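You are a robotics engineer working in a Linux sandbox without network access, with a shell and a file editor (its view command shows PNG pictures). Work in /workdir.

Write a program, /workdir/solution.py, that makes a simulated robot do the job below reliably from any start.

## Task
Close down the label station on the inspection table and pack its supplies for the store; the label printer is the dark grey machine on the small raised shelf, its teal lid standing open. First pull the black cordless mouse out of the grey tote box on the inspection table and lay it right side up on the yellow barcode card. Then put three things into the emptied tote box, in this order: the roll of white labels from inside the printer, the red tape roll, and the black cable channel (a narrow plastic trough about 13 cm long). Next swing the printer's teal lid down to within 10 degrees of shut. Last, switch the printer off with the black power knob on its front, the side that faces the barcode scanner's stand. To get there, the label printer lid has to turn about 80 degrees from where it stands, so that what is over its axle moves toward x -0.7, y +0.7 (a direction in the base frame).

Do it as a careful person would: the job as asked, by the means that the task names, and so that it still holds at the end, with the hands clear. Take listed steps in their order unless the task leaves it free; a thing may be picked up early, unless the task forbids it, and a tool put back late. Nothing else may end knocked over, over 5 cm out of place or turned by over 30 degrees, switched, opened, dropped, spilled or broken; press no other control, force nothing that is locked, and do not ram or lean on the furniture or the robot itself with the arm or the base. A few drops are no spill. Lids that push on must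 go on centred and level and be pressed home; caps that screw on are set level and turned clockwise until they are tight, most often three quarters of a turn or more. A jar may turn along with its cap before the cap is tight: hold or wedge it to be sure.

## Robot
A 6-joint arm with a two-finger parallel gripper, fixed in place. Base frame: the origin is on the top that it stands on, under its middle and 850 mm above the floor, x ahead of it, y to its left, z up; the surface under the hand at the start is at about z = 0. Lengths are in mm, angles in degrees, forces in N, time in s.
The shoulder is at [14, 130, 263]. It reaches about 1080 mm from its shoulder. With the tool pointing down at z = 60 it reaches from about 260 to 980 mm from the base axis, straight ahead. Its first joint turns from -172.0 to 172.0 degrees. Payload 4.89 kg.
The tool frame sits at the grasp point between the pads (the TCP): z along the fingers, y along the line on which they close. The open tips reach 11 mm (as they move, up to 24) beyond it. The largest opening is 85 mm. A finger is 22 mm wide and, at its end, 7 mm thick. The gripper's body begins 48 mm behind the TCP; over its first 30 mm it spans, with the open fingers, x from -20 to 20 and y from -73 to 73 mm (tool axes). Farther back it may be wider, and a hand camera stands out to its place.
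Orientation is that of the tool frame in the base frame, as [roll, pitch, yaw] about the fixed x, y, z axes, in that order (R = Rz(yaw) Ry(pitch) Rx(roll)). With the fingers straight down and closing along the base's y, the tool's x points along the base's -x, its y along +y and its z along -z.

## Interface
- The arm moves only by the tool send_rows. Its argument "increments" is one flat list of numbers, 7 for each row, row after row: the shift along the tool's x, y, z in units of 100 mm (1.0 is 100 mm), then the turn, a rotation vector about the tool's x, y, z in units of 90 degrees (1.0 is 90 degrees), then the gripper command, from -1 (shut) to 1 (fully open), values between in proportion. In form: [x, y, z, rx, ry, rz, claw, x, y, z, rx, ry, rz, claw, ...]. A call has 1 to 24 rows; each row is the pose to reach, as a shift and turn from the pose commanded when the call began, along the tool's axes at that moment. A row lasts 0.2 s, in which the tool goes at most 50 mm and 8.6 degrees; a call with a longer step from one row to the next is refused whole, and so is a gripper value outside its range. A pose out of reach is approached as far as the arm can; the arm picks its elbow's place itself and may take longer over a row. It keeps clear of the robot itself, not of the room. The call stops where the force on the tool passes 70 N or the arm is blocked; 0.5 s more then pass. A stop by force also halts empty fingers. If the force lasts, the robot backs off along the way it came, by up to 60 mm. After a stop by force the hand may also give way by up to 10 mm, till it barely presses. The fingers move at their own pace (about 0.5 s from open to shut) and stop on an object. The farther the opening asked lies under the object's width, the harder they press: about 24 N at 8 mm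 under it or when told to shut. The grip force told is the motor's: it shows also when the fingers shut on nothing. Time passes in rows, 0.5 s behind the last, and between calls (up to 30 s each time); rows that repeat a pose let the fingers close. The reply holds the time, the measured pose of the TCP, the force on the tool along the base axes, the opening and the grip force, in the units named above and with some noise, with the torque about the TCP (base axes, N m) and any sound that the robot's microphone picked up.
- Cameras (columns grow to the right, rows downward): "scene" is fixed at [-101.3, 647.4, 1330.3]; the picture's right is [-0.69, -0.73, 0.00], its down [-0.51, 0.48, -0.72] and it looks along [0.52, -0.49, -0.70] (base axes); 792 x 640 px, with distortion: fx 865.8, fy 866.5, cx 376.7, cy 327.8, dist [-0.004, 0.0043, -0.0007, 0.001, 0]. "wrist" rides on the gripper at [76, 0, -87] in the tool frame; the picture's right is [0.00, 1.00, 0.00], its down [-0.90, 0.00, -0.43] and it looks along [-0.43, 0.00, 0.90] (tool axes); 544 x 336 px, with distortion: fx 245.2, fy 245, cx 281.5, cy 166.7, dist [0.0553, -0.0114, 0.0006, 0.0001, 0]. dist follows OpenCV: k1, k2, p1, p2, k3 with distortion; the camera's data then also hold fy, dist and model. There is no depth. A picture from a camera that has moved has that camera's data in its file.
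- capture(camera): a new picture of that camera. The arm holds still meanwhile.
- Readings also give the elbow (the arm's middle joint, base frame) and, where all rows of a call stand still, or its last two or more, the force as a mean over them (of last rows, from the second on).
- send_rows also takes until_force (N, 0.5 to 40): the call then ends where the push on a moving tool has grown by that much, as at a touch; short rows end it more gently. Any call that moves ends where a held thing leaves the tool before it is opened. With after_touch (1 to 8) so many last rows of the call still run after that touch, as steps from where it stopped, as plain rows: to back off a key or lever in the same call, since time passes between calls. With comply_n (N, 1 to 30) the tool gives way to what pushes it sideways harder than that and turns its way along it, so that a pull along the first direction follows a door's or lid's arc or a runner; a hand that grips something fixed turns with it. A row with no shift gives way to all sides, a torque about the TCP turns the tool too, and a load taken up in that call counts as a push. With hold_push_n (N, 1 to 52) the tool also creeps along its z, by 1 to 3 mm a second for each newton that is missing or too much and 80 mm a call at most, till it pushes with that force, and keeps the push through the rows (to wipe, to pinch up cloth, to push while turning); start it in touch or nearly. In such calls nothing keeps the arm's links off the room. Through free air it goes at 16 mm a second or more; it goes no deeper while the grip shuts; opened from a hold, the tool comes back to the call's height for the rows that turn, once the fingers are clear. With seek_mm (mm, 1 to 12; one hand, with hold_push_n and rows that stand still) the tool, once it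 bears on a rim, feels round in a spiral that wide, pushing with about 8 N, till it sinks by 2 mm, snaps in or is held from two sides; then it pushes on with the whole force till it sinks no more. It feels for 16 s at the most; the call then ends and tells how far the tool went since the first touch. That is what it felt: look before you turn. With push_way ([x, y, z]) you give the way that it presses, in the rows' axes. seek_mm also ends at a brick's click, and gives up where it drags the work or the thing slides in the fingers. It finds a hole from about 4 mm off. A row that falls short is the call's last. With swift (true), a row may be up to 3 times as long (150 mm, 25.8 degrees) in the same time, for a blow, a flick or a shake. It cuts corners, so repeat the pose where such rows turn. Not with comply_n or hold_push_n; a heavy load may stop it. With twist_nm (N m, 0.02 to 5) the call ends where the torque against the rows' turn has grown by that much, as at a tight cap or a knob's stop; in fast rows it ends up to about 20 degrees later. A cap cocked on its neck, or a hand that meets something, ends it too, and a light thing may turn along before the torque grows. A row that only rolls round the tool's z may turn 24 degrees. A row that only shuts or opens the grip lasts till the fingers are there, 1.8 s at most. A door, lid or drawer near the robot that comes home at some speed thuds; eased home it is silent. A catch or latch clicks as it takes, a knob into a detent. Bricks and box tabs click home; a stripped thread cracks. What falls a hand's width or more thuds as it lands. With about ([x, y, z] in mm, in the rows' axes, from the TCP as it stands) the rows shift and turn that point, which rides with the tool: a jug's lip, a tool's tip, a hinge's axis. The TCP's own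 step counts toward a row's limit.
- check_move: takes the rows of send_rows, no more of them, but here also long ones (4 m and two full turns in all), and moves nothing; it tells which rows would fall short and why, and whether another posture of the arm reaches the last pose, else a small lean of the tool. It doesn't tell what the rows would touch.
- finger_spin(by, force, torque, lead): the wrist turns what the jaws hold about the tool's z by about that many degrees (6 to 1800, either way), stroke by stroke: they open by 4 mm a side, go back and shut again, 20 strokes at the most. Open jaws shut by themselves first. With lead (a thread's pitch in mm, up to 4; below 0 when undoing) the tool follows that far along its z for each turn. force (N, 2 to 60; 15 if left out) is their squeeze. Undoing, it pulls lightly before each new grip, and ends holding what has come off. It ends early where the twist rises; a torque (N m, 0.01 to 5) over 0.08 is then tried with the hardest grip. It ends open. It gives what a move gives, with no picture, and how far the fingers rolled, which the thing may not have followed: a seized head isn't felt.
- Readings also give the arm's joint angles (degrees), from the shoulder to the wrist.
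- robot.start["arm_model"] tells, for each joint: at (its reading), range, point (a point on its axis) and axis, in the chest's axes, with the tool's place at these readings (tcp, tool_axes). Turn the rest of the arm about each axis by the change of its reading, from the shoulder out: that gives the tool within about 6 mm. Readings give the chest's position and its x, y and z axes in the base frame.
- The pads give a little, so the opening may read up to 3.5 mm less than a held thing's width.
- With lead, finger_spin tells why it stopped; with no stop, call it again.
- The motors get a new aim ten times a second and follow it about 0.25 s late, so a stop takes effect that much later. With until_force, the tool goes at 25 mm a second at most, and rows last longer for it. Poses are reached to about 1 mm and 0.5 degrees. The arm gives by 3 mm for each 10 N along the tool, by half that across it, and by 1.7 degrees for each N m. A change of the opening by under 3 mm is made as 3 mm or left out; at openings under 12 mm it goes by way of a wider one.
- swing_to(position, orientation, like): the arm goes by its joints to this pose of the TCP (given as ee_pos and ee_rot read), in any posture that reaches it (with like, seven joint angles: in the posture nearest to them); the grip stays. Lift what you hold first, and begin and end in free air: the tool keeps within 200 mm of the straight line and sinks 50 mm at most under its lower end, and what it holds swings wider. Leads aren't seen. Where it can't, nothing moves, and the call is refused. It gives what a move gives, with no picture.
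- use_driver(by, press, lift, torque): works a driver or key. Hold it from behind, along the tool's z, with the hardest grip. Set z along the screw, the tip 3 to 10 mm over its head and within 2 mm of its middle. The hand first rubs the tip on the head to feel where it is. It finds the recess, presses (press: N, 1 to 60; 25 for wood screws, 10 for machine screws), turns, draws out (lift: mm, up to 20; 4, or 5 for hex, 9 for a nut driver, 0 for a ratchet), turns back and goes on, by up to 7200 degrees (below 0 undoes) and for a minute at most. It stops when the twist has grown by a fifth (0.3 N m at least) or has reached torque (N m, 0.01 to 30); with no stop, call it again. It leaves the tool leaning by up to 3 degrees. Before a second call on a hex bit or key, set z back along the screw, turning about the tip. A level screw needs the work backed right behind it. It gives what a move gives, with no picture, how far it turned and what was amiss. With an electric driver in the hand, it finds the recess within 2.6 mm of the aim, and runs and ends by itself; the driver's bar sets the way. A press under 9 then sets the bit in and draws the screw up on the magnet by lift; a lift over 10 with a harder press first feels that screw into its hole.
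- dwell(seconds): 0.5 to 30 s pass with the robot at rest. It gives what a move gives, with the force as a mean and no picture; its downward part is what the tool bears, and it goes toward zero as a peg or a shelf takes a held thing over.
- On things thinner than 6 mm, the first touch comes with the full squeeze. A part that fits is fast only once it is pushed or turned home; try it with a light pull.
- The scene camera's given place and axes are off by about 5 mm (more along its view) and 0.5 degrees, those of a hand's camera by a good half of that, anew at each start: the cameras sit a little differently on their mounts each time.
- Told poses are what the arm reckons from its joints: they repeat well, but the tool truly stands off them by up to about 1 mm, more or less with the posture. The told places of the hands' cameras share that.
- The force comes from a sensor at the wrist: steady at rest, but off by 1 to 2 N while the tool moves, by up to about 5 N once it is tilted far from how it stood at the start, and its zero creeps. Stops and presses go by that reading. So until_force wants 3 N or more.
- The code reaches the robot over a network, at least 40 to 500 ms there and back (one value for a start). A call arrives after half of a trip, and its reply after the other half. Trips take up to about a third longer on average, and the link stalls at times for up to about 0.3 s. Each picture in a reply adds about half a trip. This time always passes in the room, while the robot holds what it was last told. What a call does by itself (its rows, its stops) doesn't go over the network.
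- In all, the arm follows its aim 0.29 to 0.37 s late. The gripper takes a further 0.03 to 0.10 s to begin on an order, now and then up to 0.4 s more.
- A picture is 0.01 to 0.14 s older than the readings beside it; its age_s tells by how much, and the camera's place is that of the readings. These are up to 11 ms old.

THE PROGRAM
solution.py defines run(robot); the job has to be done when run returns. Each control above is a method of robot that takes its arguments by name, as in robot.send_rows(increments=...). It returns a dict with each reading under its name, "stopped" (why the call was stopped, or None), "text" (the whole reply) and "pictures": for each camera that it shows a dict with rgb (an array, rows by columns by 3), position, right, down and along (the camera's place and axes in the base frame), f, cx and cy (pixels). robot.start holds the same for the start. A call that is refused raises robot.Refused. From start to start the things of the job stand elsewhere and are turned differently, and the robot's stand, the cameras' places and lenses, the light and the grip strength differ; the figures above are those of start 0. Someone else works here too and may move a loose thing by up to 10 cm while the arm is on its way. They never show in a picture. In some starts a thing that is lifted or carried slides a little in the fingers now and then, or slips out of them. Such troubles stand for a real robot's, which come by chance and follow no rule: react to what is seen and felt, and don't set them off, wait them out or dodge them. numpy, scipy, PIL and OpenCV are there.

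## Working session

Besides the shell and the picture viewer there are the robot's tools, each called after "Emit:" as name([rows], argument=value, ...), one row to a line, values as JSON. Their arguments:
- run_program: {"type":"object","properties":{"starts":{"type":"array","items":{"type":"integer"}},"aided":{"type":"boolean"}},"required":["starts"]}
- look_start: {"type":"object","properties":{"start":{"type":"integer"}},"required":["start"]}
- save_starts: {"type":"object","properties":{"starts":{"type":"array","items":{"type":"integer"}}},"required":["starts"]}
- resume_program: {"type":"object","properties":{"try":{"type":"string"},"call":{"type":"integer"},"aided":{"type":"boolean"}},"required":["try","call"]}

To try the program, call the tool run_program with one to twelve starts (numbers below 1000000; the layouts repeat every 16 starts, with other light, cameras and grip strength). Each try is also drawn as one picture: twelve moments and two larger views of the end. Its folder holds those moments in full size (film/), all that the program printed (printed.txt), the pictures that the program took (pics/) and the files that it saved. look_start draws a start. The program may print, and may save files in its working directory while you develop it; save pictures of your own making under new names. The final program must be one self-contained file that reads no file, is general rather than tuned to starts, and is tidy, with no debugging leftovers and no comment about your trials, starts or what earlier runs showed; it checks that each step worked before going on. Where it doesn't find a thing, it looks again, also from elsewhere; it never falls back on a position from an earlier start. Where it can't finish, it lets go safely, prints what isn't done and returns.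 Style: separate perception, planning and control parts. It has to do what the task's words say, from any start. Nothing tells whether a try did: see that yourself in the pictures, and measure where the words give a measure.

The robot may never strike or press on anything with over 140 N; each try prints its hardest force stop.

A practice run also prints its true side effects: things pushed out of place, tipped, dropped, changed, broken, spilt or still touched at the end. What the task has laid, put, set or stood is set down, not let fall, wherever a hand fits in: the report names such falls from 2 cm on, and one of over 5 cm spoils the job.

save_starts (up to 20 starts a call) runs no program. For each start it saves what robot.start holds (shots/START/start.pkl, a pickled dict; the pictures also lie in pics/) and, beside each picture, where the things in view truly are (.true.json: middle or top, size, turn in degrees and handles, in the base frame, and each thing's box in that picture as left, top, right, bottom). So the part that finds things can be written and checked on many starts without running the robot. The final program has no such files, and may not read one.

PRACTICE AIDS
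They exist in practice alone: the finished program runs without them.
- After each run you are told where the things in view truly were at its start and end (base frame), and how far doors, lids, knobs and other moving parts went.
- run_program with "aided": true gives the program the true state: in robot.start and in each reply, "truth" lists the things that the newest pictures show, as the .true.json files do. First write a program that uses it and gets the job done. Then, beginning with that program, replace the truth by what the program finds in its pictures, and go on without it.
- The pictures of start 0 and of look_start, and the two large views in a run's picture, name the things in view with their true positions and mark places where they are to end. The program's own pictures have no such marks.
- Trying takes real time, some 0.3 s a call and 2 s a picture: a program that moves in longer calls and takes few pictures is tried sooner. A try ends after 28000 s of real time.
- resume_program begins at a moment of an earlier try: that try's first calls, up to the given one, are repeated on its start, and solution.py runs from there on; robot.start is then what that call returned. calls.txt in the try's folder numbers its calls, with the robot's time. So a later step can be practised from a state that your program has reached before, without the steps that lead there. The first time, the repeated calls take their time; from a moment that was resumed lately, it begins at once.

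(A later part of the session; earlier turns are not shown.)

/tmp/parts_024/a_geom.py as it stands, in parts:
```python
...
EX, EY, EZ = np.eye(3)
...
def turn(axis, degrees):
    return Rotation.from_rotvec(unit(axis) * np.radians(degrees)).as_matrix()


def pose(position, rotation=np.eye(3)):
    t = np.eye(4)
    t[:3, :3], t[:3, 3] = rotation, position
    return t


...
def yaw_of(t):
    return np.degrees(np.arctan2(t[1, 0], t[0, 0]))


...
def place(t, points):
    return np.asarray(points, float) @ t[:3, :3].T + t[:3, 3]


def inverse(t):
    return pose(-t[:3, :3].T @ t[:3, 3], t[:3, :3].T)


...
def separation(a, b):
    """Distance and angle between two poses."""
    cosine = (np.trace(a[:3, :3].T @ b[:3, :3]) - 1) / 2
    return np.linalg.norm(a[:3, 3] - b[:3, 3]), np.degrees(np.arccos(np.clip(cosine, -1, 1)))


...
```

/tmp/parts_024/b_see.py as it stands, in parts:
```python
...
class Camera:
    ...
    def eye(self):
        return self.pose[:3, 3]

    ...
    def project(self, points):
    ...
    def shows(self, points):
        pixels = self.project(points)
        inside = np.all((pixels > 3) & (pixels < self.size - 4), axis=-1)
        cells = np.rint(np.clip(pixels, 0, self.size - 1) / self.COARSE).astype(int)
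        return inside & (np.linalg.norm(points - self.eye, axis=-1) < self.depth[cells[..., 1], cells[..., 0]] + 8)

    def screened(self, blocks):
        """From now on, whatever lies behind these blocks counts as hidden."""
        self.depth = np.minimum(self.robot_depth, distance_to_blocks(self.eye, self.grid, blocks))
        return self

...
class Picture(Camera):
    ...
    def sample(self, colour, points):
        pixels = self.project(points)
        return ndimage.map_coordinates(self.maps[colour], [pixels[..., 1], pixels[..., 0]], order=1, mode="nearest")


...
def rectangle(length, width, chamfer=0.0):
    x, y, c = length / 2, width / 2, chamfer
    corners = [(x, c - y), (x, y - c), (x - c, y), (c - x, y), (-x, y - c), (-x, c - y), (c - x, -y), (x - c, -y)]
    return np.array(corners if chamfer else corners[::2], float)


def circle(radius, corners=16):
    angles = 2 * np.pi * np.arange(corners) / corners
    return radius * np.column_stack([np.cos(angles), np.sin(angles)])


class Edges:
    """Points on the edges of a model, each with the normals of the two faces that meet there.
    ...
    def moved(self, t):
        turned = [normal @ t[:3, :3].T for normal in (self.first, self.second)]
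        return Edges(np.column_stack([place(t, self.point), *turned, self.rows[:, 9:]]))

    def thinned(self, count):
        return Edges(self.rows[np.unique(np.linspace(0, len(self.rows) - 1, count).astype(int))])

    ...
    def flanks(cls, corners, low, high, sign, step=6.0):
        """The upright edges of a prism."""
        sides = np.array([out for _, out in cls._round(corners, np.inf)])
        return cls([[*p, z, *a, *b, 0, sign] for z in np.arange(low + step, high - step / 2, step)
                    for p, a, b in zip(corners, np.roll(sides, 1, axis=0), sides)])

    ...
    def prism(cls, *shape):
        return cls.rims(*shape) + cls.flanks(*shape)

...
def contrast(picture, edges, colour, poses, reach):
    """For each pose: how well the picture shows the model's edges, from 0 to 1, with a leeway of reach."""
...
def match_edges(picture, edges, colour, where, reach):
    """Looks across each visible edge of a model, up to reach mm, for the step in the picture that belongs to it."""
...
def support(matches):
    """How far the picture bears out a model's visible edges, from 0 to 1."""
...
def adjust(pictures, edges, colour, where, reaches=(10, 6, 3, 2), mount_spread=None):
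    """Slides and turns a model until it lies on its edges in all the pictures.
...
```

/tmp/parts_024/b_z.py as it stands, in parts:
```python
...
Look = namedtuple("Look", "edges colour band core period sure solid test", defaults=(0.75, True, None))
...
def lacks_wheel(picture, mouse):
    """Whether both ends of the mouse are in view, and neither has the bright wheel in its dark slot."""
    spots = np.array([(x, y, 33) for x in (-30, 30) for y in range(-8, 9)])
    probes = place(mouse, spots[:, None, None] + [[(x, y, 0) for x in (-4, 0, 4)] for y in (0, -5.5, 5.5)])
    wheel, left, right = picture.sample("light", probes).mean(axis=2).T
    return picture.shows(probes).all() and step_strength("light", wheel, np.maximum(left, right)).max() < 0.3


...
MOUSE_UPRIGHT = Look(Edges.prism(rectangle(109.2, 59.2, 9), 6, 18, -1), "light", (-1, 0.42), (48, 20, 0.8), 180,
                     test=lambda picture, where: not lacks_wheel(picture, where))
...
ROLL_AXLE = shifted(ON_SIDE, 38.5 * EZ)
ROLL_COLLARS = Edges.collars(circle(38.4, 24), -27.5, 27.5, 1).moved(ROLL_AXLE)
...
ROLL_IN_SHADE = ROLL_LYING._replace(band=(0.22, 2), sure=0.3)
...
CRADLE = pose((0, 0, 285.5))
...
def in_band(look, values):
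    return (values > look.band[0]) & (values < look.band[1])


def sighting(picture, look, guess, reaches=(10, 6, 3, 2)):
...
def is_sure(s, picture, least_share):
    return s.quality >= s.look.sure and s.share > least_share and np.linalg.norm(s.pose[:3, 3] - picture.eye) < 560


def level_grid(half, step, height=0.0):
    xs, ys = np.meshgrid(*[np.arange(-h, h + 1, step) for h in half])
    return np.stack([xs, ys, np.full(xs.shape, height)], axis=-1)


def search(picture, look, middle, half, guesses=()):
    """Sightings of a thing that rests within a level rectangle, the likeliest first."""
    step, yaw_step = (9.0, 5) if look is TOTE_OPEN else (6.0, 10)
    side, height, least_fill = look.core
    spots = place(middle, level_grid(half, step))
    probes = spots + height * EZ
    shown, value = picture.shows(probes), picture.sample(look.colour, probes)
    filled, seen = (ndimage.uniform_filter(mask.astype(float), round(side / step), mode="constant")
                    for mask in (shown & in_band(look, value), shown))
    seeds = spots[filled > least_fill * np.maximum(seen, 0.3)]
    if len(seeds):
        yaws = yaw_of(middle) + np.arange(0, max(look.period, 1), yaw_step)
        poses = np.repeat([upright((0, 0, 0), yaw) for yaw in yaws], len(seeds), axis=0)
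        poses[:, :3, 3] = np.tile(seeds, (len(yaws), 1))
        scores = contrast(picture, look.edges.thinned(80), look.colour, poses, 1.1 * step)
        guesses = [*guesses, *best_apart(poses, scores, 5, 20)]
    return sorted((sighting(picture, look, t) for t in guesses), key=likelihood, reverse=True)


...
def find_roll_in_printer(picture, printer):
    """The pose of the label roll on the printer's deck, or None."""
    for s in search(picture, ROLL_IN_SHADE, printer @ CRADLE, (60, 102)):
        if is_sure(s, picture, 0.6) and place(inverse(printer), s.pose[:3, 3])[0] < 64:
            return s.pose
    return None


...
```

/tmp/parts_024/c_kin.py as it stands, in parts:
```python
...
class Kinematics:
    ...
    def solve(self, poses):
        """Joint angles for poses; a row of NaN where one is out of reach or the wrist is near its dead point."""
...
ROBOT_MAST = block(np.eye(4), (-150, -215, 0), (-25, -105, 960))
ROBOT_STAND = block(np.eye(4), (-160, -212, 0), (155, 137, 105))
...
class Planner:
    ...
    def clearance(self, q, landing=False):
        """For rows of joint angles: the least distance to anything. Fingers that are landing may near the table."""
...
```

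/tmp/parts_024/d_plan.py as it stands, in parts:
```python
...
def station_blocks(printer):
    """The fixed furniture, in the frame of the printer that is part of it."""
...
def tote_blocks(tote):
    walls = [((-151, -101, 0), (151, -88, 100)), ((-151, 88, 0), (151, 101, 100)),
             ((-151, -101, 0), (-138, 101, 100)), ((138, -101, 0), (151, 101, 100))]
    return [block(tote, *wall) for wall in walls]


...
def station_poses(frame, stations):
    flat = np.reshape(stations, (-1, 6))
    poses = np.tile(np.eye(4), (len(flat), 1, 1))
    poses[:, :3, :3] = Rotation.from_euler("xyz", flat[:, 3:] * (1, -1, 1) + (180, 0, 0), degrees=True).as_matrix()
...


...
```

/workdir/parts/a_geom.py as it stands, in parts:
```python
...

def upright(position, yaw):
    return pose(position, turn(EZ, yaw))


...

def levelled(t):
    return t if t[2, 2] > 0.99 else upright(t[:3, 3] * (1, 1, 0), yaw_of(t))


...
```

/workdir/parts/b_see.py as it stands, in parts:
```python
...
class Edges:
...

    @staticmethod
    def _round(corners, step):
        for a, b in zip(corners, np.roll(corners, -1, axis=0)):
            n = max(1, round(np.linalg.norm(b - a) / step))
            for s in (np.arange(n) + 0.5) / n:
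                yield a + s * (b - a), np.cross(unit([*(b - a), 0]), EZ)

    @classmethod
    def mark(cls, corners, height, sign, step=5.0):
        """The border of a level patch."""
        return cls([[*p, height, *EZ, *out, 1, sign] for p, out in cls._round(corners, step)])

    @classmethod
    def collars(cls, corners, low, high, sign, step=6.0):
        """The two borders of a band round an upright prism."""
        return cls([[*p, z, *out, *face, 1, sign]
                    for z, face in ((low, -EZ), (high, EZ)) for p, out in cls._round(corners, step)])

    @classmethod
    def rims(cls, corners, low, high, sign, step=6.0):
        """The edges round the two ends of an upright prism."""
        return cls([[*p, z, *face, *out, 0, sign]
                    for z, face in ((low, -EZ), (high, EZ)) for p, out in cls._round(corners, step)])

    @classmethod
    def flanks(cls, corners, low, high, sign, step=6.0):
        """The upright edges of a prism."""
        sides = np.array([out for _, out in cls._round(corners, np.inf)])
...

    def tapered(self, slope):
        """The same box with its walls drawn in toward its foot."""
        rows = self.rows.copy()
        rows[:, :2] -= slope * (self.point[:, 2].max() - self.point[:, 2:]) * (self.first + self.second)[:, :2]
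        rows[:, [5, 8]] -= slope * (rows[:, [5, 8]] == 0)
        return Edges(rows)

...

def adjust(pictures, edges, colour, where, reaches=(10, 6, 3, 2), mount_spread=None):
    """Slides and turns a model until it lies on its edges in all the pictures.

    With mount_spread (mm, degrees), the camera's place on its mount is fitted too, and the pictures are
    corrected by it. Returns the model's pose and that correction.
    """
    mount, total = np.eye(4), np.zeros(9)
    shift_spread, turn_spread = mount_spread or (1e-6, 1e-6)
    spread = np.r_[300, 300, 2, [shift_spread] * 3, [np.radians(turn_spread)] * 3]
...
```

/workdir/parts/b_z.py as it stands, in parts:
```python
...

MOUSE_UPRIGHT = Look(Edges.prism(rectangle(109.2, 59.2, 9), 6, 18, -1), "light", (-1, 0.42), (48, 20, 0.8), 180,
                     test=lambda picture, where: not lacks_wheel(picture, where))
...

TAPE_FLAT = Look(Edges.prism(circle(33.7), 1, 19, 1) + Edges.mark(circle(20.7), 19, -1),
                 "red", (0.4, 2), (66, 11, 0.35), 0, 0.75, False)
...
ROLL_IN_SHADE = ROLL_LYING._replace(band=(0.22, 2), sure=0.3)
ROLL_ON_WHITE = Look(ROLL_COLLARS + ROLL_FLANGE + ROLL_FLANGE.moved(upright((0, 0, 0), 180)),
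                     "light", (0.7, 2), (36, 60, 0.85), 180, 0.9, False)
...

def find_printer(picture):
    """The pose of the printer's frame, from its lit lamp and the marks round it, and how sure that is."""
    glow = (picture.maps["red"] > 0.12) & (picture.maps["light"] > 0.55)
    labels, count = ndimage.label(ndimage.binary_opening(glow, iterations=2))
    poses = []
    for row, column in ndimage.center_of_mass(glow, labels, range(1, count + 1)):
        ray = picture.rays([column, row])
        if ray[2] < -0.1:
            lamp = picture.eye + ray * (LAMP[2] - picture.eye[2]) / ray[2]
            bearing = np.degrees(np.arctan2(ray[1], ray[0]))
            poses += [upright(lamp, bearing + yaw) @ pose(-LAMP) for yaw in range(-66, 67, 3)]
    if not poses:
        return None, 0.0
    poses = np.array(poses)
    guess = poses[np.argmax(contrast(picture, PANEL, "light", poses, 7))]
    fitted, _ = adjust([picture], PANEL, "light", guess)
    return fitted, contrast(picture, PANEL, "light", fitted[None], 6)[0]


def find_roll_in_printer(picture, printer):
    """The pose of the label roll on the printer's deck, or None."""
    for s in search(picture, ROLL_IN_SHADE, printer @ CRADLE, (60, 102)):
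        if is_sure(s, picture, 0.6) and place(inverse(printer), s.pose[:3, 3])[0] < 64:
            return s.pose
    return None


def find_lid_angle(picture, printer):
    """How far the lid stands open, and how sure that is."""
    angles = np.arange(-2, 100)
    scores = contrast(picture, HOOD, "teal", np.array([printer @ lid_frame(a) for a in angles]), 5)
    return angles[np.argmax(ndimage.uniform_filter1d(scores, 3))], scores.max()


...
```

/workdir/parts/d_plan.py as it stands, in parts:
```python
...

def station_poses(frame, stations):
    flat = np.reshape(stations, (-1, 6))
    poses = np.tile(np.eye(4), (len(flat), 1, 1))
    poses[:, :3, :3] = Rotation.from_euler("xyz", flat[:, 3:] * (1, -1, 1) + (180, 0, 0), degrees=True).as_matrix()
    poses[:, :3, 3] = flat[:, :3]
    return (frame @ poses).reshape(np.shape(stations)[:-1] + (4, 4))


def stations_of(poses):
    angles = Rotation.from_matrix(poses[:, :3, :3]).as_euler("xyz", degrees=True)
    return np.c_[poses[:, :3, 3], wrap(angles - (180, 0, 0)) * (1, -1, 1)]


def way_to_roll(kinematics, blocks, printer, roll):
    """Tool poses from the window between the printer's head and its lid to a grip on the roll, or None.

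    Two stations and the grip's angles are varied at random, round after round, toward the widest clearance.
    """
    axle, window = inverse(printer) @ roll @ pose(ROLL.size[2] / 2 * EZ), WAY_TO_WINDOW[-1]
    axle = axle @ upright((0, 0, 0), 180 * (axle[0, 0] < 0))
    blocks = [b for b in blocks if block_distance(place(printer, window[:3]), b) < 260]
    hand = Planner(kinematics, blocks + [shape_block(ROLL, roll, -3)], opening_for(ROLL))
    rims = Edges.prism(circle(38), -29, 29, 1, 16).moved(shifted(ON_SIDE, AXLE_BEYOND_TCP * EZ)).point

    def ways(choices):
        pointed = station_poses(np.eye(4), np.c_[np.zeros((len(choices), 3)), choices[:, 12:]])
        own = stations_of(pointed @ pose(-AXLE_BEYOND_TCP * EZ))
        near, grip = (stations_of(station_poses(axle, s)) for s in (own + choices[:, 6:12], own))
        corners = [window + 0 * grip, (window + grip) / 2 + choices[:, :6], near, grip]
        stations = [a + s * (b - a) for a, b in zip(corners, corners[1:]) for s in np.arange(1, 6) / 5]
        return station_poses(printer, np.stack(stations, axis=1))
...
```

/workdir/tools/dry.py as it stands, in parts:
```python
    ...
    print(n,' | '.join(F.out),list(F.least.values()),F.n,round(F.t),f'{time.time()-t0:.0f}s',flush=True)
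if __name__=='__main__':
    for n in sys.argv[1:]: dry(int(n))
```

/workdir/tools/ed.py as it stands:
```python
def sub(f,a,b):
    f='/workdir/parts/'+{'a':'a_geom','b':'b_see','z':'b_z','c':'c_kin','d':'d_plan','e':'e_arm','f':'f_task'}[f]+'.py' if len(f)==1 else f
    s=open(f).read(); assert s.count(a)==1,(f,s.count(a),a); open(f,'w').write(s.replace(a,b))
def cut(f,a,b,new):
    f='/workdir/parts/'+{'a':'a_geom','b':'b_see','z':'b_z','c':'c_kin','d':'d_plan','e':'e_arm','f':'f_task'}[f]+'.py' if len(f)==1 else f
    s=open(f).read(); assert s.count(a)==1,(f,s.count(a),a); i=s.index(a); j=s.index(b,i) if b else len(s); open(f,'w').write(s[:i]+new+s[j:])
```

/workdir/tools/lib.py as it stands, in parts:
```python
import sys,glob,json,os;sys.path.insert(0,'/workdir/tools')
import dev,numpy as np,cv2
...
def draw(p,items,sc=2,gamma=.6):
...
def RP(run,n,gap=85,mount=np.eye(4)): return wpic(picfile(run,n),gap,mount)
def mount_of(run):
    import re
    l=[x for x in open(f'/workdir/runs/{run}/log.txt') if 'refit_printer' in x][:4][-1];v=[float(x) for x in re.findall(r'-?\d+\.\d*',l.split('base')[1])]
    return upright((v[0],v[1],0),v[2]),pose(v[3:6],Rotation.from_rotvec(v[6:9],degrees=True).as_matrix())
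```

View /workdir/view/a.png

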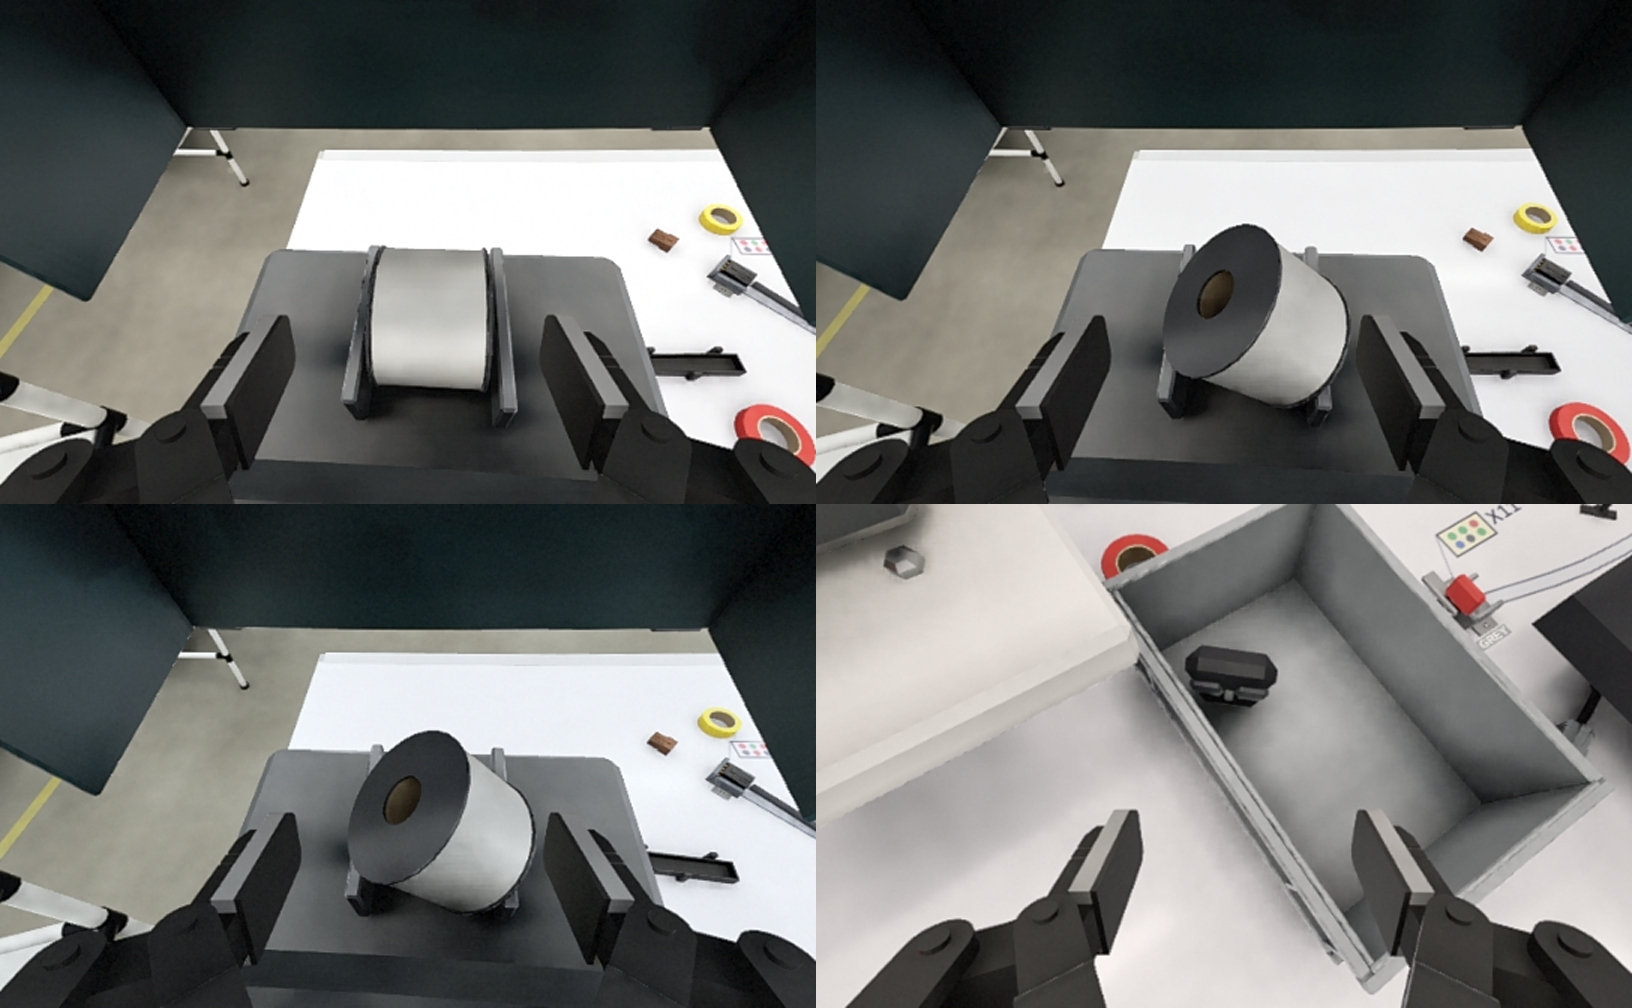

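```bash
cd /workdir && python - <<'E'
import glob,re
tot=0;runs=0
for f in sorted(glob.glob('runs/*/log.txt')):
    L=open(f).read().splitlines();runs+=1
    for i,l in enumerate(L):
        if 'SLIP' in l:
            name=l.split('SLIP ')[1].split(' at')[0]
            left=[x for x in L[max(0,i-6):i] if 'left the tool' in x]
            if not left: continue
            nxt=[x for x in L[i:] if 'plan_pick '+name in x or (name=='label roll' and 'find_roll_in_printer (' in x)][:1]
            seen=[x for x in L[i:L.index(nxt[0],i)] if 'sightings '+name in x] if nxt else []
            tot+=1
            print(f[5:17],name[:7],re.findall(r'\([^)]*\)',left[-1])[0],'->',(seen[-1].split(name)[1].split()[0] if seen and len(seen[-1].split(name)[1].split())>1 else nxt[0][-40:] if nxt else 'LOST'))
print(tot,runs)
E
```

```text
022_start116 mouse (-82.8,-324.5,201.8|-106,t19) -> (-3.6,-333.4,0.0|112,t0)1.00/1.0
023_start112 mouse (-259.6,-254.7,163.8|90,t10) -> (-262.8,-281.0,4.0|88,t0)1.00/1.0
024_start130 mouse (-260.1,-282.6,62.9|-89,t10) -> (-233.7,-283.4,4.0|-89,t0)1.00/1.0
024_start130 mouse (-233.5,-281.1,63.1|-90,t10) -> (-214.1,-288.4,4.0|84,t0)1.00/1.0
024_start130 mouse (-137.2,-389.3,187.9|-65,t26) -> LOST
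024_start132 mouse (-261.9,-286.1,114.8|-90,t10) -> (-262.8,-284.1,4.0|-84,t0)1.00/1.0
024_start132 mouse (-110.6,-349.2,198.1|92,t19) -> (-204.2,-306.7,4.0|-71,t0)1.00/1.0#1
024_start132 label r (-174.7,-287.9,209.0|1,t0) -> (-186.6,-287.9,4.0|0,t0)1.00/1.0
024_start133 mouse (-260.8,-282.3,162.6|-90,t10) -> (-238.7,-294.3,4.0|85,t0)1.00/1.0
024_start137 label r (-85.1,-20.2,469.0|-0,t62) -> LOST
024_start138 cable c (-117.5,-299.5,177.1|71,t1) -> (-32.6,-302.3,0.0|103,t0)1.00/1.0
024_start138 cable c (-131.8,-306.2,168.2|86,t0) -> (-8.3,-310.5,0.0|-86,t0)1.00/1.0
024_start139 label r (-167.9,-269.7,439.5|2,t4) -> (-176.8,-265.6,4.0|1,t0)1.00/1.0
13 61
```

```bash
cd /workdir && cat > /tmp/v.py <<'E'
import sys;sys.path.insert(0,'/workdir/tools')
from lib import *
WEDGE=pose((0,0,52.5),turn(EX,45))@pose(-38.5*EZ)
ims=[]
for name,E in (('collars',ROLL_COLLARS),('c+fl',ROLL_COLLARS+Edges.flanks(circle(38),-27,27,1).moved(ROLL_AXLE))):
  look=Look(E.moved(WEDGE),'light',(0.22,2),(30,70,0.4),360,0.5,False)
  for run,n in (('024_start137',49),('020_start58',48),('024_start137',38),('024_start139',38),('020_start58',38)):
    S,m=mount_of(run)
    n=[int(l[1:l.index(']')]) for l in open(f'/workdir/runs/{run}/log.txt') if 'picture wrist eye (-9' in l or 'picture wrist eye (-10' in l and ',5' in l][1 if n>40 else 0]
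    p=RP(run,n,82,m)
    r=search(p,look,S@CRADLE,(48,12))
    print(name,run,n,[(np.round(place(inverse(S),s.pose[:3,3])[:2],1).tolist(),round(yaw_of(inverse(S)@s.pose)),round(s.quality,2),round(s.share,2)) for s in r[:3]])
    if r and name=='c+fl': ims.append(draw(p,[(look.edges,'light',r[0].pose)],sc=3)[300:900,500:1200])
cv2.imwrite('/workdir/view/a.png',np.hstack(ims[:3])[...,::-1])
E
python /tmp/v.py
```

```text
collars 024_start137 49 [([-43.0, 4.2], -44, 0.29, 0.85), ([-19.0, -9.5], 56, 0.28, 1.0), ([42.0, -6.0], 120, 0.0, 1.0)]
collars 020_start58 48 [([-55.9, -16.1], 36, 0.34, 0.58), ([5.2, -45.9], 38, 0.08, 0.67)]
collars 024_start137 38 [([-30.2, 18.8], -36, 0.22, 1.0), ([10.9, -11.9], 45, 0.18, 1.0), ([34.7, 10.8], 136, 0.06, 1.0)]
collars 024_start139 38 [([-29.2, 19.2], -38, 0.26, 1.0), ([-2.3, -19.2], 29, 0.24, 0.73), ([-50.4, -14.9], 121, 0.18, 1.0)]
collars 020_start58 38 [([3.9, 11.6], 133, 0.26, 1.0), ([-28.9, 18.9], -38, 0.22, 1.0), ([2.2, -12.4], 129, 0.21, 1.0)]
c+fl 024_start137 49 [([-13.5, -5.4], 31, 0.29, 1.0), ([-52.4, -14.0], 42, 0.2, 0.6), ([-53.1, 17.7], -61, 0.16, 0.69)]
c+fl 020_start58 48 [([-49.8, -15.0], 30, 0.37, 0.57), ([60.0, 26.7], 149, 0.13, 1.0), ([45.1, -11.0], 70, 0.08, 1.0)]
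c+fl 024_start137 38 [([-62.3, 3.3], 97, 0.39, 1.0), ([20.4, -7.6], 99, 0.26, 1.0), ([-17.3, -8.1], 106, 0.23, 1.0)]
c+fl 024_start139 38 [([-14.8, -6.9], 105, 0.3, 1.0), ([8.4, -5.7], 102, 0.29, 1.0), ([10.0, 1.6], 101, 0.23, 1.0)]
c+fl 020_start58 38 [([-1.8, 15.9], -5, 0.29, 1.0), ([14.1, -6.5], 101, 0.25, 1.0), ([-19.6, -8.0], 105, 0.23, 1.0)]
```

```bash
cd /workdir && cat > /tmp/v.py <<'E'
import sys;sys.path.insert(0,'/workdir/tools')
from lib import *
ims=[];E=ROLL_COLLARS+Edges.flanks(circle(38),-27,27,1).moved(ROLL_AXLE)
run,n='024_start137',49;S,m=mount_of(run);p=RP(run,n,82,m)
for th in (35,45,55):
    T=S@pose((-9,-5,338),turn(EX,th))@pose(-38.5*EZ)
    print(th,contrast(p,E,'light',T[None],3),support(match_edges(p,E,'light',T,3)))
    ims.append(draw(p,[(E,'light',T)],sc=3)[380:880,620:1140])
cv2.imwrite('/workdir/view/a.png',np.hstack(ims[:3])[...,::-1])
E
python /tmp/v.py
```

```text
35 [0.20633487] 0.39235861528487437
45 [0.40753144] 0.648772378762563
55 [0.24023039] 0.7364130434782609
```

View /workdir/view/a.png

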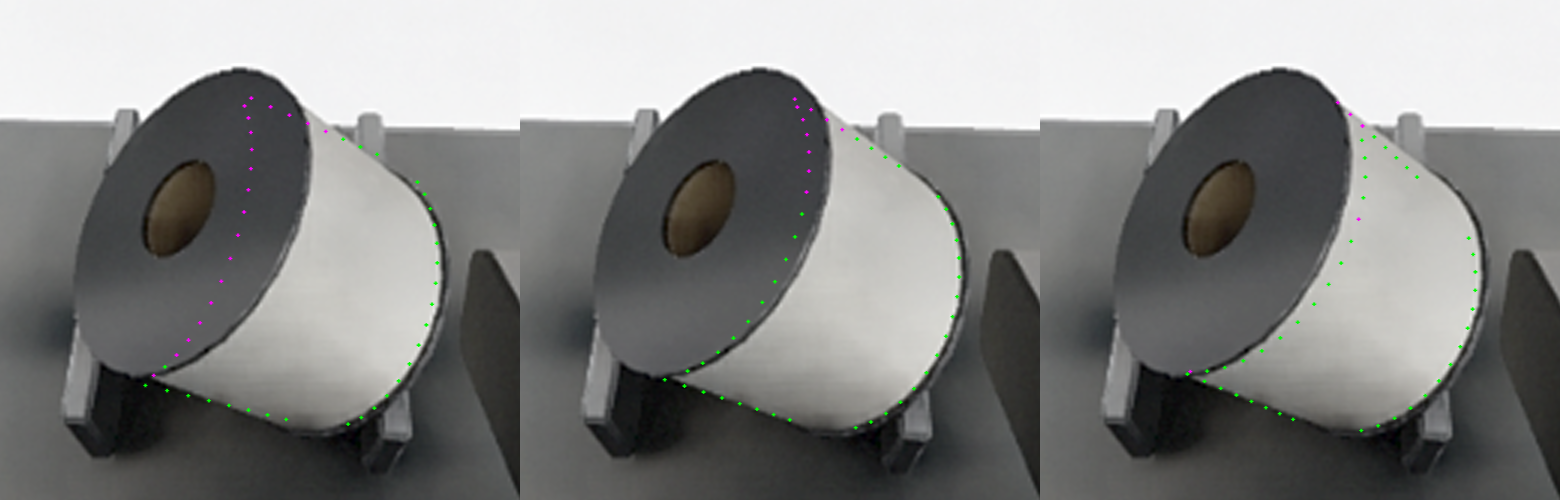

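```bash
cd /workdir && cat > /tmp/v.py <<'E'
import sys;sys.path.insert(0,'/workdir/tools')
from lib import *
ims=[];run='024_start130';S,m=mount_of(run);c=np.array([378,-307,58.])
L=[int(l[1:l.index(']')]) for l in open(f'/workdir/runs/{run}/log.txt') if 'picture wrist' in l]
for n in [n for n in L if n>47]+[16,40]:
    p=RP(run,n,72,m);cc=c if n>47 else place(S,(-259.6,-284,20) if n==16 else (-214,-288,20))
    uv=p.project(cc);d=np.linalg.norm(cc-p.eye)
    if p.shows(cc[None])[0] and d<430:
        h=75*245/d;M=np.array([[160/h,0,160-uv[0]*160/h],[0,160/h,160-uv[1]*160/h]])
        im=cv2.warpAffine((255*(p.rgb/255.)**.55).astype(np.uint8),M,(320,320),flags=cv2.INTER_CUBIC);cv2.putText(im,str(n),(5,20),0,.7,(255,0,0),2);ims.append(im)
print(len(ims));ims=ims[:8]+ims[-2:];ims+=[ims[0]*0]*(-len(ims)%5)
cv2.imwrite('/workdir/view/a.png',np.vstack([np.hstack(ims[i:i+5]) for i in range(0,len(ims),5)])[...,::-1])
E
python /tmp/v.py
```

```text
9
```

View /workdir/view/a.png

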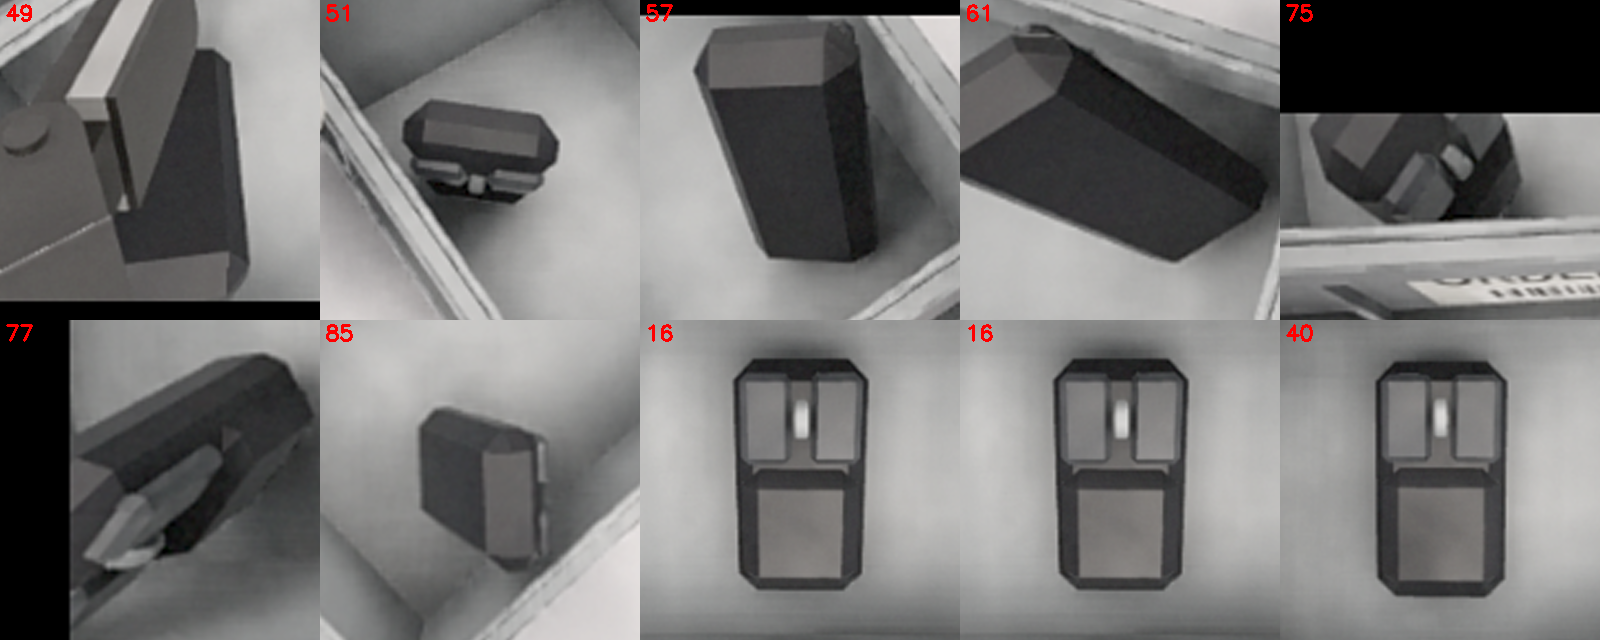

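```bash
cd /workdir && python - <<'E'
import sys;sys.path.insert(0,'tools')
from ed import *
sub('b','''    def tapered(self, slope):''','''    @classmethod
    def hull(cls, layers, sign, step=6.0):
        """The edges of the convex solid round level outlines, each given with its height."""
        solid, rows = spatial.ConvexHull([(*p, height) for corners, height in layers for p in corners]), []
        for face, k in np.ndindex(solid.neighbors.shape):
            first, second = solid.equations[[face, solid.neighbors[face, k]], :3]
            a, b = solid.points[np.delete(solid.simplices[face], k)]
            if face < solid.neighbors[face, k] and first @ second < 0.999:
                n = max(1, round(np.linalg.norm(b - a) / step))
                rows += [[*(a + s * (b - a)), *first, *second, 0, sign] for s in (np.arange(n) + 0.5) / n]
        return cls(rows)

    def tapered(self, slope):''')
cut('b','def adjust(',None,'''def adjust(pictures, edges, colour, where, reaches=(10, 6, 3, 2), mount_spread=None, level=True):
    """Slides and turns a model until it lies on its edges in all the pictures; unless level, it may tilt and rise too.

    With mount_spread (mm, degrees), the camera's place on its mount is fitted as well, and the pictures are
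    corrected by it. Returns the model's pose and that correction.
    """
    mount, total, fixed = np.eye(4), np.zeros(12), 1e-6
    shift_spread, turn_spread = mount_spread or (fixed, fixed)
    model_spread = (300, 300, fixed, fixed, fixed, 2) if level else (30, 30, 30, 0.5, 0.5, 0.5)
    spread = np.r_[model_spread, [shift_spread] * 3, [np.radians(turn_spread)] * 3]
    for reach in reaches:
        found = [match_edges(picture, edges, colour, where, reach) for picture in pictures]
        slopes = np.vstack([np.c_[m.across, np.cross(m.point - where[:3, 3], m.across),
                                  -m.across @ p.pose[:3, :3], -np.cross(m.point - p.eye, m.across) @ p.pose[:3, :3]]
                            for m, p in zip(found, pictures)])
        offsets, weights, pixels = np.hstack([[m.offset, m.strength, m.pixel] for m in found])
        step = np.zeros(12)
        for _ in range(6):
            w = weights / pixels ** 2 / (1 + ((offsets - slopes @ step) / np.maximum(pixels, reach / 4)) ** 2)
            step = np.linalg.solve((slopes.T * w) @ slopes + np.diag(spread ** -2.0),
                                   (slopes.T * w) @ offsets - total / spread ** 2)
        total += step
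        where = pose(where[:3, 3] + step[:3], Rotation.from_rotvec(step[3:6]).as_matrix() @ where[:3, :3])
        if mount_spread:
            change = pose(step[6:9], Rotation.from_rotvec(step[9:]).as_matrix())
            mount = mount @ change
            for picture in pictures:
                picture.pose = picture.pose @ change
    return where, mount


''')
E
cat > /tmp/tb.py <<'E'
import sys,time;sys.path.insert(0,'/workdir/tools')
from lib import *
MH=Edges.hull([(rectangle(92,42),0),(rectangle(109.2,59.2,9),9),(rectangle(109.2,59.2,9),17),(rectangle(96,46),31)],-1)
def stacked(positions, rotations):
    poses = np.tile(np.eye(4), (len(positions), 1, 1))
    poses[:, :3, :3], poses[:, :3, 3] = rotations.as_matrix(), positions
    return poses
def find_tumbled(pictures, look, middle):
    spots = np.array([level_grid((170, 170), 5, height) for height in range(10, 120, 5)]) + middle * (1, 1, 0)
    shown = np.array([p.shows(spots) for p in pictures])
    coloured = np.array([in_band(look, p.sample(look.colour, spots)) for p in pictures])
    seeds = spots[ndimage.binary_erosion((shown.sum(axis=0) >= 2) & np.all(coloured | ~shown, axis=0))]
    if not len(seeds): return None
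    random, centre = np.random.default_rng(0), pose(look.edges.point.mean(axis=0))
    edges = look.edges.moved(inverse(centre))
    poses = stacked(random.choice(seeds, 3000), Rotation.random(3000, random))
    for spread in (10, 7, 5, 3.5, 2.5):
        scores = sum(contrast(p, edges.thinned(120), look.colour, poses, 1 + spread) for p in pictures)
        best = poses[np.argsort(-scores)[:50]]
        shifts, turns = spread * random.standard_normal((2, 1000, 3))
        poses = np.repeat(best, 20, axis=0) @ stacked(0.6 * shifts, Rotation.from_rotvec(1.2 * turns, degrees=True))
    out=[]
    for guess in best[:12]:
        fitted = adjust(pictures, edges, look.colour, guess, (6,4,3,2), level=False)[0] @ inverse(centre)
        out.append([sighting(p, look, fitted, ()) for p in pictures])
    out.sort(key=lambda ss:-sum(map(likelihood,ss)))
    print(len(seeds),[round(sum(map(likelihood,ss)),2) for ss in out])
    return out[0]
if __name__=='__main__':
  run='024_start130';S,m=mount_of(run);blocks=station_blocks(S)+tote_blocks(S@pose((-259.7,-284,0)))+[ROBOT_MAST,ROBOT_STAND]
  look=MOUSE_UPRIGHT._replace(edges=MH,test=None);print(len(MH.point))
  for ns in ((51,57,61),(51,57),(57,85),(51,85),(49,51,77)):
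    P=[RP(run,n,72,m).screened(blocks) for n in ns];t0=time.time()
    r=find_tumbled(P,look,place(S,(-137,-389,0)));T=r[0].pose
    print(ns,place(T,(0,0,17)).round(),T[:3,0].round(2),T[:3,2].round(2),[(round(s.quality,2),round(s.share,2)) for s in r],round(time.time()-t0,1))
E
python /tmp/tb.py
```

```text
244
4587 [2.92, 2.82, 2.82, 2.75, 2.75, 2.75, 2.75, 2.75, 2.75, 2.75, 2.44, 2.05]
(51, 57, 61) [ 376. -307.   59.] [-0.23 -0.26 -0.94] [-0.57 -0.74  0.35] [(0.92, 1.0), (1.0, 0.88), (1.0, 1.0)] 1.1
4605 [1.7, 1.67, 1.57, 1.57, 1.49, 1.48, 1.43, 1.4, 1.4, 1.37, 1.31, 1.27]
(51, 57) [ 377. -313.   37.] [-0.09 -0.24 -0.97] [ 0.6   0.76 -0.24] [(0.88, 0.95), (0.82, 1.0)] 0.7
4234 [1.97, 1.7, 1.7, 1.7, 1.7, 1.7, 1.7, 1.7, 1.7, 1.7, 1.7, 1.7]
(57, 85) [ 376. -308.   61.] [-0.23 -0.24 -0.94] [-0.58 -0.74  0.33] [(1.0, 0.87), (0.97, 1.0)] 0.7
5710 [1.72, 1.72, 1.65, 1.5, 1.45, 1.39, 1.36, 1.33, 1.29, 1.22, 1.13, 1.11]
(51, 85) [ 380. -304.   66.] [0.28 0.29 0.91] [ 0.53  0.75 -0.41] [(0.92, 1.0), (0.81, 1.0)] 0.7
2129 [2.0, 1.99, 1.97, 1.96, 1.96, 1.92, 1.87, 1.87, 1.87, 1.78, 1.76, 1.74]
(49, 51, 77) [ 377. -313.   40.] [0.1  0.28 0.96] [ 0.6   0.75 -0.28] [(0.71, 0.25), (0.93, 0.97), (0.82, 0.75)] 1.0
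```

```bash
cd /workdir && python - <<'E'
import sys;sys.path.insert(0,'tools')
from ed import *
sub('a','''def upright(position, yaw):''','''def stacked(positions, rotations):
    poses = np.tile(np.eye(4), (len(positions), 1, 1))
    poses[:, :3, :3], poses[:, :3, 3] = rotations.as_matrix(), positions
    return poses


def upright(position, yaw):''')
sub('a','''def levelled(t):
    return t if t[2, 2] > 0.99 else upright(t[:3, 3] * (1, 1, 0), yaw_of(t))
''','''def is_level(t):
    return t[2, 2] > 0.99


def levelled(t):
    return t if is_level(t) else upright(t[:3, 3] * (1, 1, 0), yaw_of(t))
''')
cut('z','MOUSE_UPRIGHT = ','TAPE_FLAT =','''MOUSE_BODY = Edges.hull([(rectangle(92, 42), 0), (rectangle(109.2, 59.2, 9), 9), (rectangle(109.2, 59.2, 9), 17),
                         (rectangle(96, 46), 31)], -1)
MOUSE_UPRIGHT = Look(MOUSE_BODY, "light", (-1, 0.42), (48, 20, 0.8), 180,
                     test=lambda picture, where: not lacks_wheel(picture, where))
MOUSE_UPTURNED = MOUSE_UPRIGHT._replace(edges=MOUSE_BODY.moved(pose(34 * EZ, turn(EX, 180))), test=lacks_wheel)

''')
sub('z','''ROLL_ON_WHITE = ''','''ROLL_PAPER = ROLL_IN_SHADE._replace(edges=ROLL_COLLARS + Edges.flanks(circle(38), -27, 27, 1).moved(ROLL_AXLE), sure=0.6)
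ROLL_ON_WHITE = ''')
sub('z','''def find_printer(picture):''','''def search_tumbled(pictures, look, middle):
    """The sightings of a thing in any attitude near a point, in pictures of it from several sides; or None.

    Poses are drawn at random where all the pictures show the thing's colour, and the best are varied round by round.
    """
    spots = np.array([level_grid((220, 220), 5, height) for height in range(10, 120, 5)]) + middle * (1, 1, 0)
    shown = np.array([picture.shows(spots) for picture in pictures])
    coloured = np.array([in_band(look, picture.sample(look.colour, spots)) for picture in pictures])
    seeds = spots[ndimage.binary_erosion((shown.sum(axis=0) >= 2) & np.all(coloured | ~shown, axis=0))]
    if not len(seeds):
        return None
    random, centre = np.random.default_rng(0), pose(look.edges.point.mean(axis=0))
    edges = look.edges.moved(inverse(centre))
    poses = stacked(random.choice(seeds, 5000), Rotation.random(5000, random))
    for spread in (10, 8, 6, 4.5, 3.5, 2.5):
        sunk = np.maximum(-(poses[:, 2, :3] @ edges.point.T).min(axis=1) - poses[:, 2, 3], 0)
        scores = sum(contrast(picture, edges.thinned(120), look.colour, poses, 1 + spread) for picture in pictures)
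        best = poses[np.argsort(0.03 * sunk - scores)[:75]]
        shifts, turns = spread * random.standard_normal((2, 1500, 3))
        poses = np.repeat(best, 20, axis=0) @ stacked(0.6 * shifts, Rotation.from_rotvec(1.2 * turns, degrees=True))
    fits = [adjust(pictures, edges, look.colour, t, (6, 4, 3, 2), level=False)[0] @ inverse(centre) for t in best[:12]]
    return max(([sighting(picture, look._replace(test=None), t, ()) for picture in pictures] for t in fits),
               key=lambda sightings: sum(map(likelihood, sightings)))


def find_printer(picture):''')
cut('z','def find_roll_in_printer','def find_lid_angle','''def find_roll_in_printer(picture, printer):
    """The pose of the label roll on the printer's deck, or wedged aslant between the cradle's cheeks; or None."""
    wedged = [printer @ pose((x, -5 * side, 338), turn(EX, 50 * side)) @ pose(-38.5 * EZ)
              for side in (1, -1) for x in range(-40, 51, 6)]
    found = [sighting(picture, ROLL_PAPER, guess, (5, 3, 2)) for guess in wedged]
    found += search(picture, ROLL_IN_SHADE, printer @ CRADLE, (60, 102))
    found = [s for s in found if is_sure(s, picture, 0.6) and place(inverse(printer), s.pose[:3, 3])[0] < 64]
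    return max(found, key=likelihood).pose if found else None


''')
cut('d','def station_poses','def stations_of','''def station_poses(frame, stations):
    flat = np.reshape(stations, (-1, 6))
    poses = stacked(flat[:, :3], Rotation.from_euler("xyz", flat[:, 3:] * (1, -1, 1) + (180, 0, 0), degrees=True))
    return (frame @ poses).reshape(np.shape(stations)[:-1] + (4, 4))


''')
sub('d','''    Two stations and the grip's angles are varied at random, round after round, toward the widest clearance.
    """
''','''    Two stations and the grip's angles are varied at random, round after round, toward the widest clearance.
    A roll that is wedged aslant is met halfway; the pads square it up as they shut.
    """
''')
sub('d','''    axle = axle @ upright((0, 0, 0), 180 * (axle[0, 0] < 0))
''','''    axle = axle @ upright((0, 0, 0), 180 * (axle[0, 0] < 0))
    slant = np.degrees(np.arcsin(axle[2, 1]))
    axle = axle @ pose((0, 0, 0), turn(EX, -slant / 2)) @ pose(-0.16 * slant * EY)
''')
E
cat > /tmp/v.py <<'E'
import sys,re;sys.path.insert(0,'/workdir/tools')
from lib import *
for f in sorted(glob.glob('/workdir/runs/02[0124]*/log.txt')):
    run=f.split('/')[-2];L=open(f).read().splitlines();S,m=mount_of(run);o=[]
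    for l in L:
        if 'find_roll_in_printer' in l:
            n=int(l[1:l.index(']')]);p=RP(run,n,82,m)
            wedged = [S @ pose((x, -5 * side, 338), turn(EX, 50 * side)) @ pose(-38.5 * EZ) for side in (1, -1) for x in range(-40, 51, 6)]
            w=max((sighting(p, ROLL_PAPER, g, (5, 3, 2)) for g in wedged),key=likelihood);lv=search(p, ROLL_IN_SHADE, S @ CRADLE, (60, 102))
            r=find_roll_in_printer(p,S);e=r is not None and inverse(S)@r@pose(38.5*EZ)
            o.append(f"w{w.quality:.2f} l{lv[0].quality if lv else 0:.2f}"+(f" {e[:3,3].round().tolist()} y{yaw_of(e):.0f} t{np.degrees(np.arcsin(e[2,1])):.0f}" if r is not None and (not is_level(r) or len(o)) else ' None' if r is None else ''))
    print(run[-3:],o,end='; ')
E
python /tmp/v.py
```

```text
t48 []; t50 []; t51 []; t52 []; t53 []; t54 []; t57 []; t58 []; t59 []; t60 []; t62 []; t63 []; 100 []; 101 []; 102 []; 103 []; 104 []; 105 []; 106 []; 108 []; 109 []; 110 []; 113 []; 114 []; 115 ['w0.20 l0.54', 'w0.16 l0.29 None']; 116 ['w0.20 l0.41', 'w0.14 l0.33 None']; 119 ['w0.19 l0.42', 'w0.14 l0.33 None']; 128 ['w0.19 l0.41']; 129 ['w0.22 l0.44']; 130 []; 131 ['w0.20 l0.44']; 132 ['w0.18 l0.42']; 133 ['w0.23 l0.43']; 134 ['w0.19 l0.42']; 135 ['w0.20 l0.41']; 136 ['w0.24 l0.46']; 137 ['w0.21 l0.42', 'w0.67 l0.18 [-7.0, -6.0, 338.0] y2 t50']; 138 ['w0.18 l0.43']; 139 ['w0.22 l0.47']; 
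```

```bash
cd /workdir && sed -i 's/\.moved(ROLL_AXLE), sure=0\.6)/.moved(ROLL_AXLE), sure=0.45)/' parts/b_z.py && cat > /tmp/v.py <<'E'
import sys,re;sys.path.insert(0,'/workdir/tools')
from lib import *
run='020_start58';S,m=mount_of(run);p=RP(run,48,82,m);r=find_roll_in_printer(p,S);e=inverse(S)@r@pose(38.5*EZ);print(e[:3,3].round(),yaw_of(e),sighting(p,ROLL_PAPER,r,()).quality)
OLD=MOUSE_UPRIGHT._replace(edges=Edges.prism(rectangle(109.2, 59.2, 9), 6, 18, -1));OLDU=MOUSE_UPTURNED._replace(edges=OLD.edges.moved(pose(10*EZ)))
D=[]
for f in sorted(glob.glob('/workdir/runs/02[34]*/log.txt')):
    run=f.split('/')[-2];S,m=mount_of(run)
    for l in open(f):
        g=re.match(r'\[(\d+)\] sightings mouse \(([-\d.]+),([-\d.]+),([-\d.]+)\|([-\d]+),t0\)([\d.]+)/([\d.]+)(#1)?',l)
        if g and float(g[6])>.75 and float(g[7])>.65 and '130' not in run and (int(run[-3:])>127 or g[8]) and int(g[1])<170:
            T=S@upright([float(g[k]) for k in (2,3,4)],float(g[5]))
            try:p=RP(run,int(g[1]),82,m)
            except ValueError: continue
            if 'scene' in p.path: continue
            p.screened(station_blocks(S)+tote_blocks(S@pose((-260,-284.5,0))))
            a,b=(sighting(p,k,T) for k in ((OLDU,MOUSE_UPTURNED) if g[8] else (OLD,MOUSE_UPRIGHT)))
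            s=search(p,b.look,upright(T[:3,3]*(1,1,0),7),(120,120))
            D.append([bool(g[8]),a.quality,b.quality,a.share,b.share,separation(a.pose,b.pose)[0],s[0].quality if s else 0,np.linalg.norm(s[0].pose[:2,3]-T[:2,3]) if s else 99])
D=np.array(D)
for k in (0,1): d=D[D[:,0]==k];print(len(d));print(np.percentile(d[:,1:],[0,10,50,100],axis=0).round(2))
E
python /tmp/v.py
```

```text
[-12.  -5. 338.] 0.5962477803204231 0.6781663516068054
46
[[ 0.92  0.86  1.    1.    0.    0.59  0.01]
 [ 1.    1.    1.    1.    0.01  0.98  0.06]
 [ 1.    1.    1.    1.    0.04  1.    0.17]
 [ 1.    1.    1.    1.    0.18  1.   49.35]]
26
[[0.89 0.5  1.   1.   0.02 0.81 0.02]
 [0.96 0.9  1.   1.   0.03 0.94 0.05]
 [1.   1.   1.   1.   0.23 1.   0.32]
 [1.   1.   1.   1.   5.42 1.   7.08]]
```

```bash
cd /workdir && sed -i 's/look.edges.thinned(80), look.colour, poses, 1.1/look.edges.thinned(140), look.colour, poses, 1.1/' parts/b_z.py && sed -i 's/^            D.append(/            if b.quality<.88 or not s or s[0].quality<.88: print(run,g[1],g[8],round(a.quality,2),round(b.quality,2),[round(x.quality,2) for x in s[:2]],np.linalg.norm(p.eye-T[:3,3]).round())\n            D.append(/' /tmp/v.py && python /tmp/v.py
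```

```text
[-12.  -5. 338.] 0.5962477803204231 0.6781663516068054
023_start120 148 #1 0.92 0.81 [0.81, 0.61] 285.0
024_start132 30 None 0.92 0.99 [0.85, 0.4] 258.0
024_start132 39 #1 1.0 0.87 [0.88, 0.32] 341.0
024_start132 64 #1 0.89 0.5 [0.95, 0.57] 277.0
024_start132 89 None 0.96 0.86 [0.86, 0.12] 249.0
024_start138 22 None 1.0 0.98 [0.61, 0.0] 338.0
46
[[ 0.92  0.86  1.    1.    0.    0.61  0.01]
 [ 1.    1.    1.    1.    0.01  0.99  0.05]
 [ 1.    1.    1.    1.    0.04  1.    0.17]
 [ 1.    1.    1.    1.    0.18  1.   54.29]]
26
[[0.89 0.5  1.   1.   0.02 0.81 0.02]
 [0.96 0.9  1.   1.   0.03 0.94 0.05]
 [1.   1.   1.   1.   0.23 1.   0.32]
 [1.   1.   1.   1.   5.42 1.   7.11]]
```

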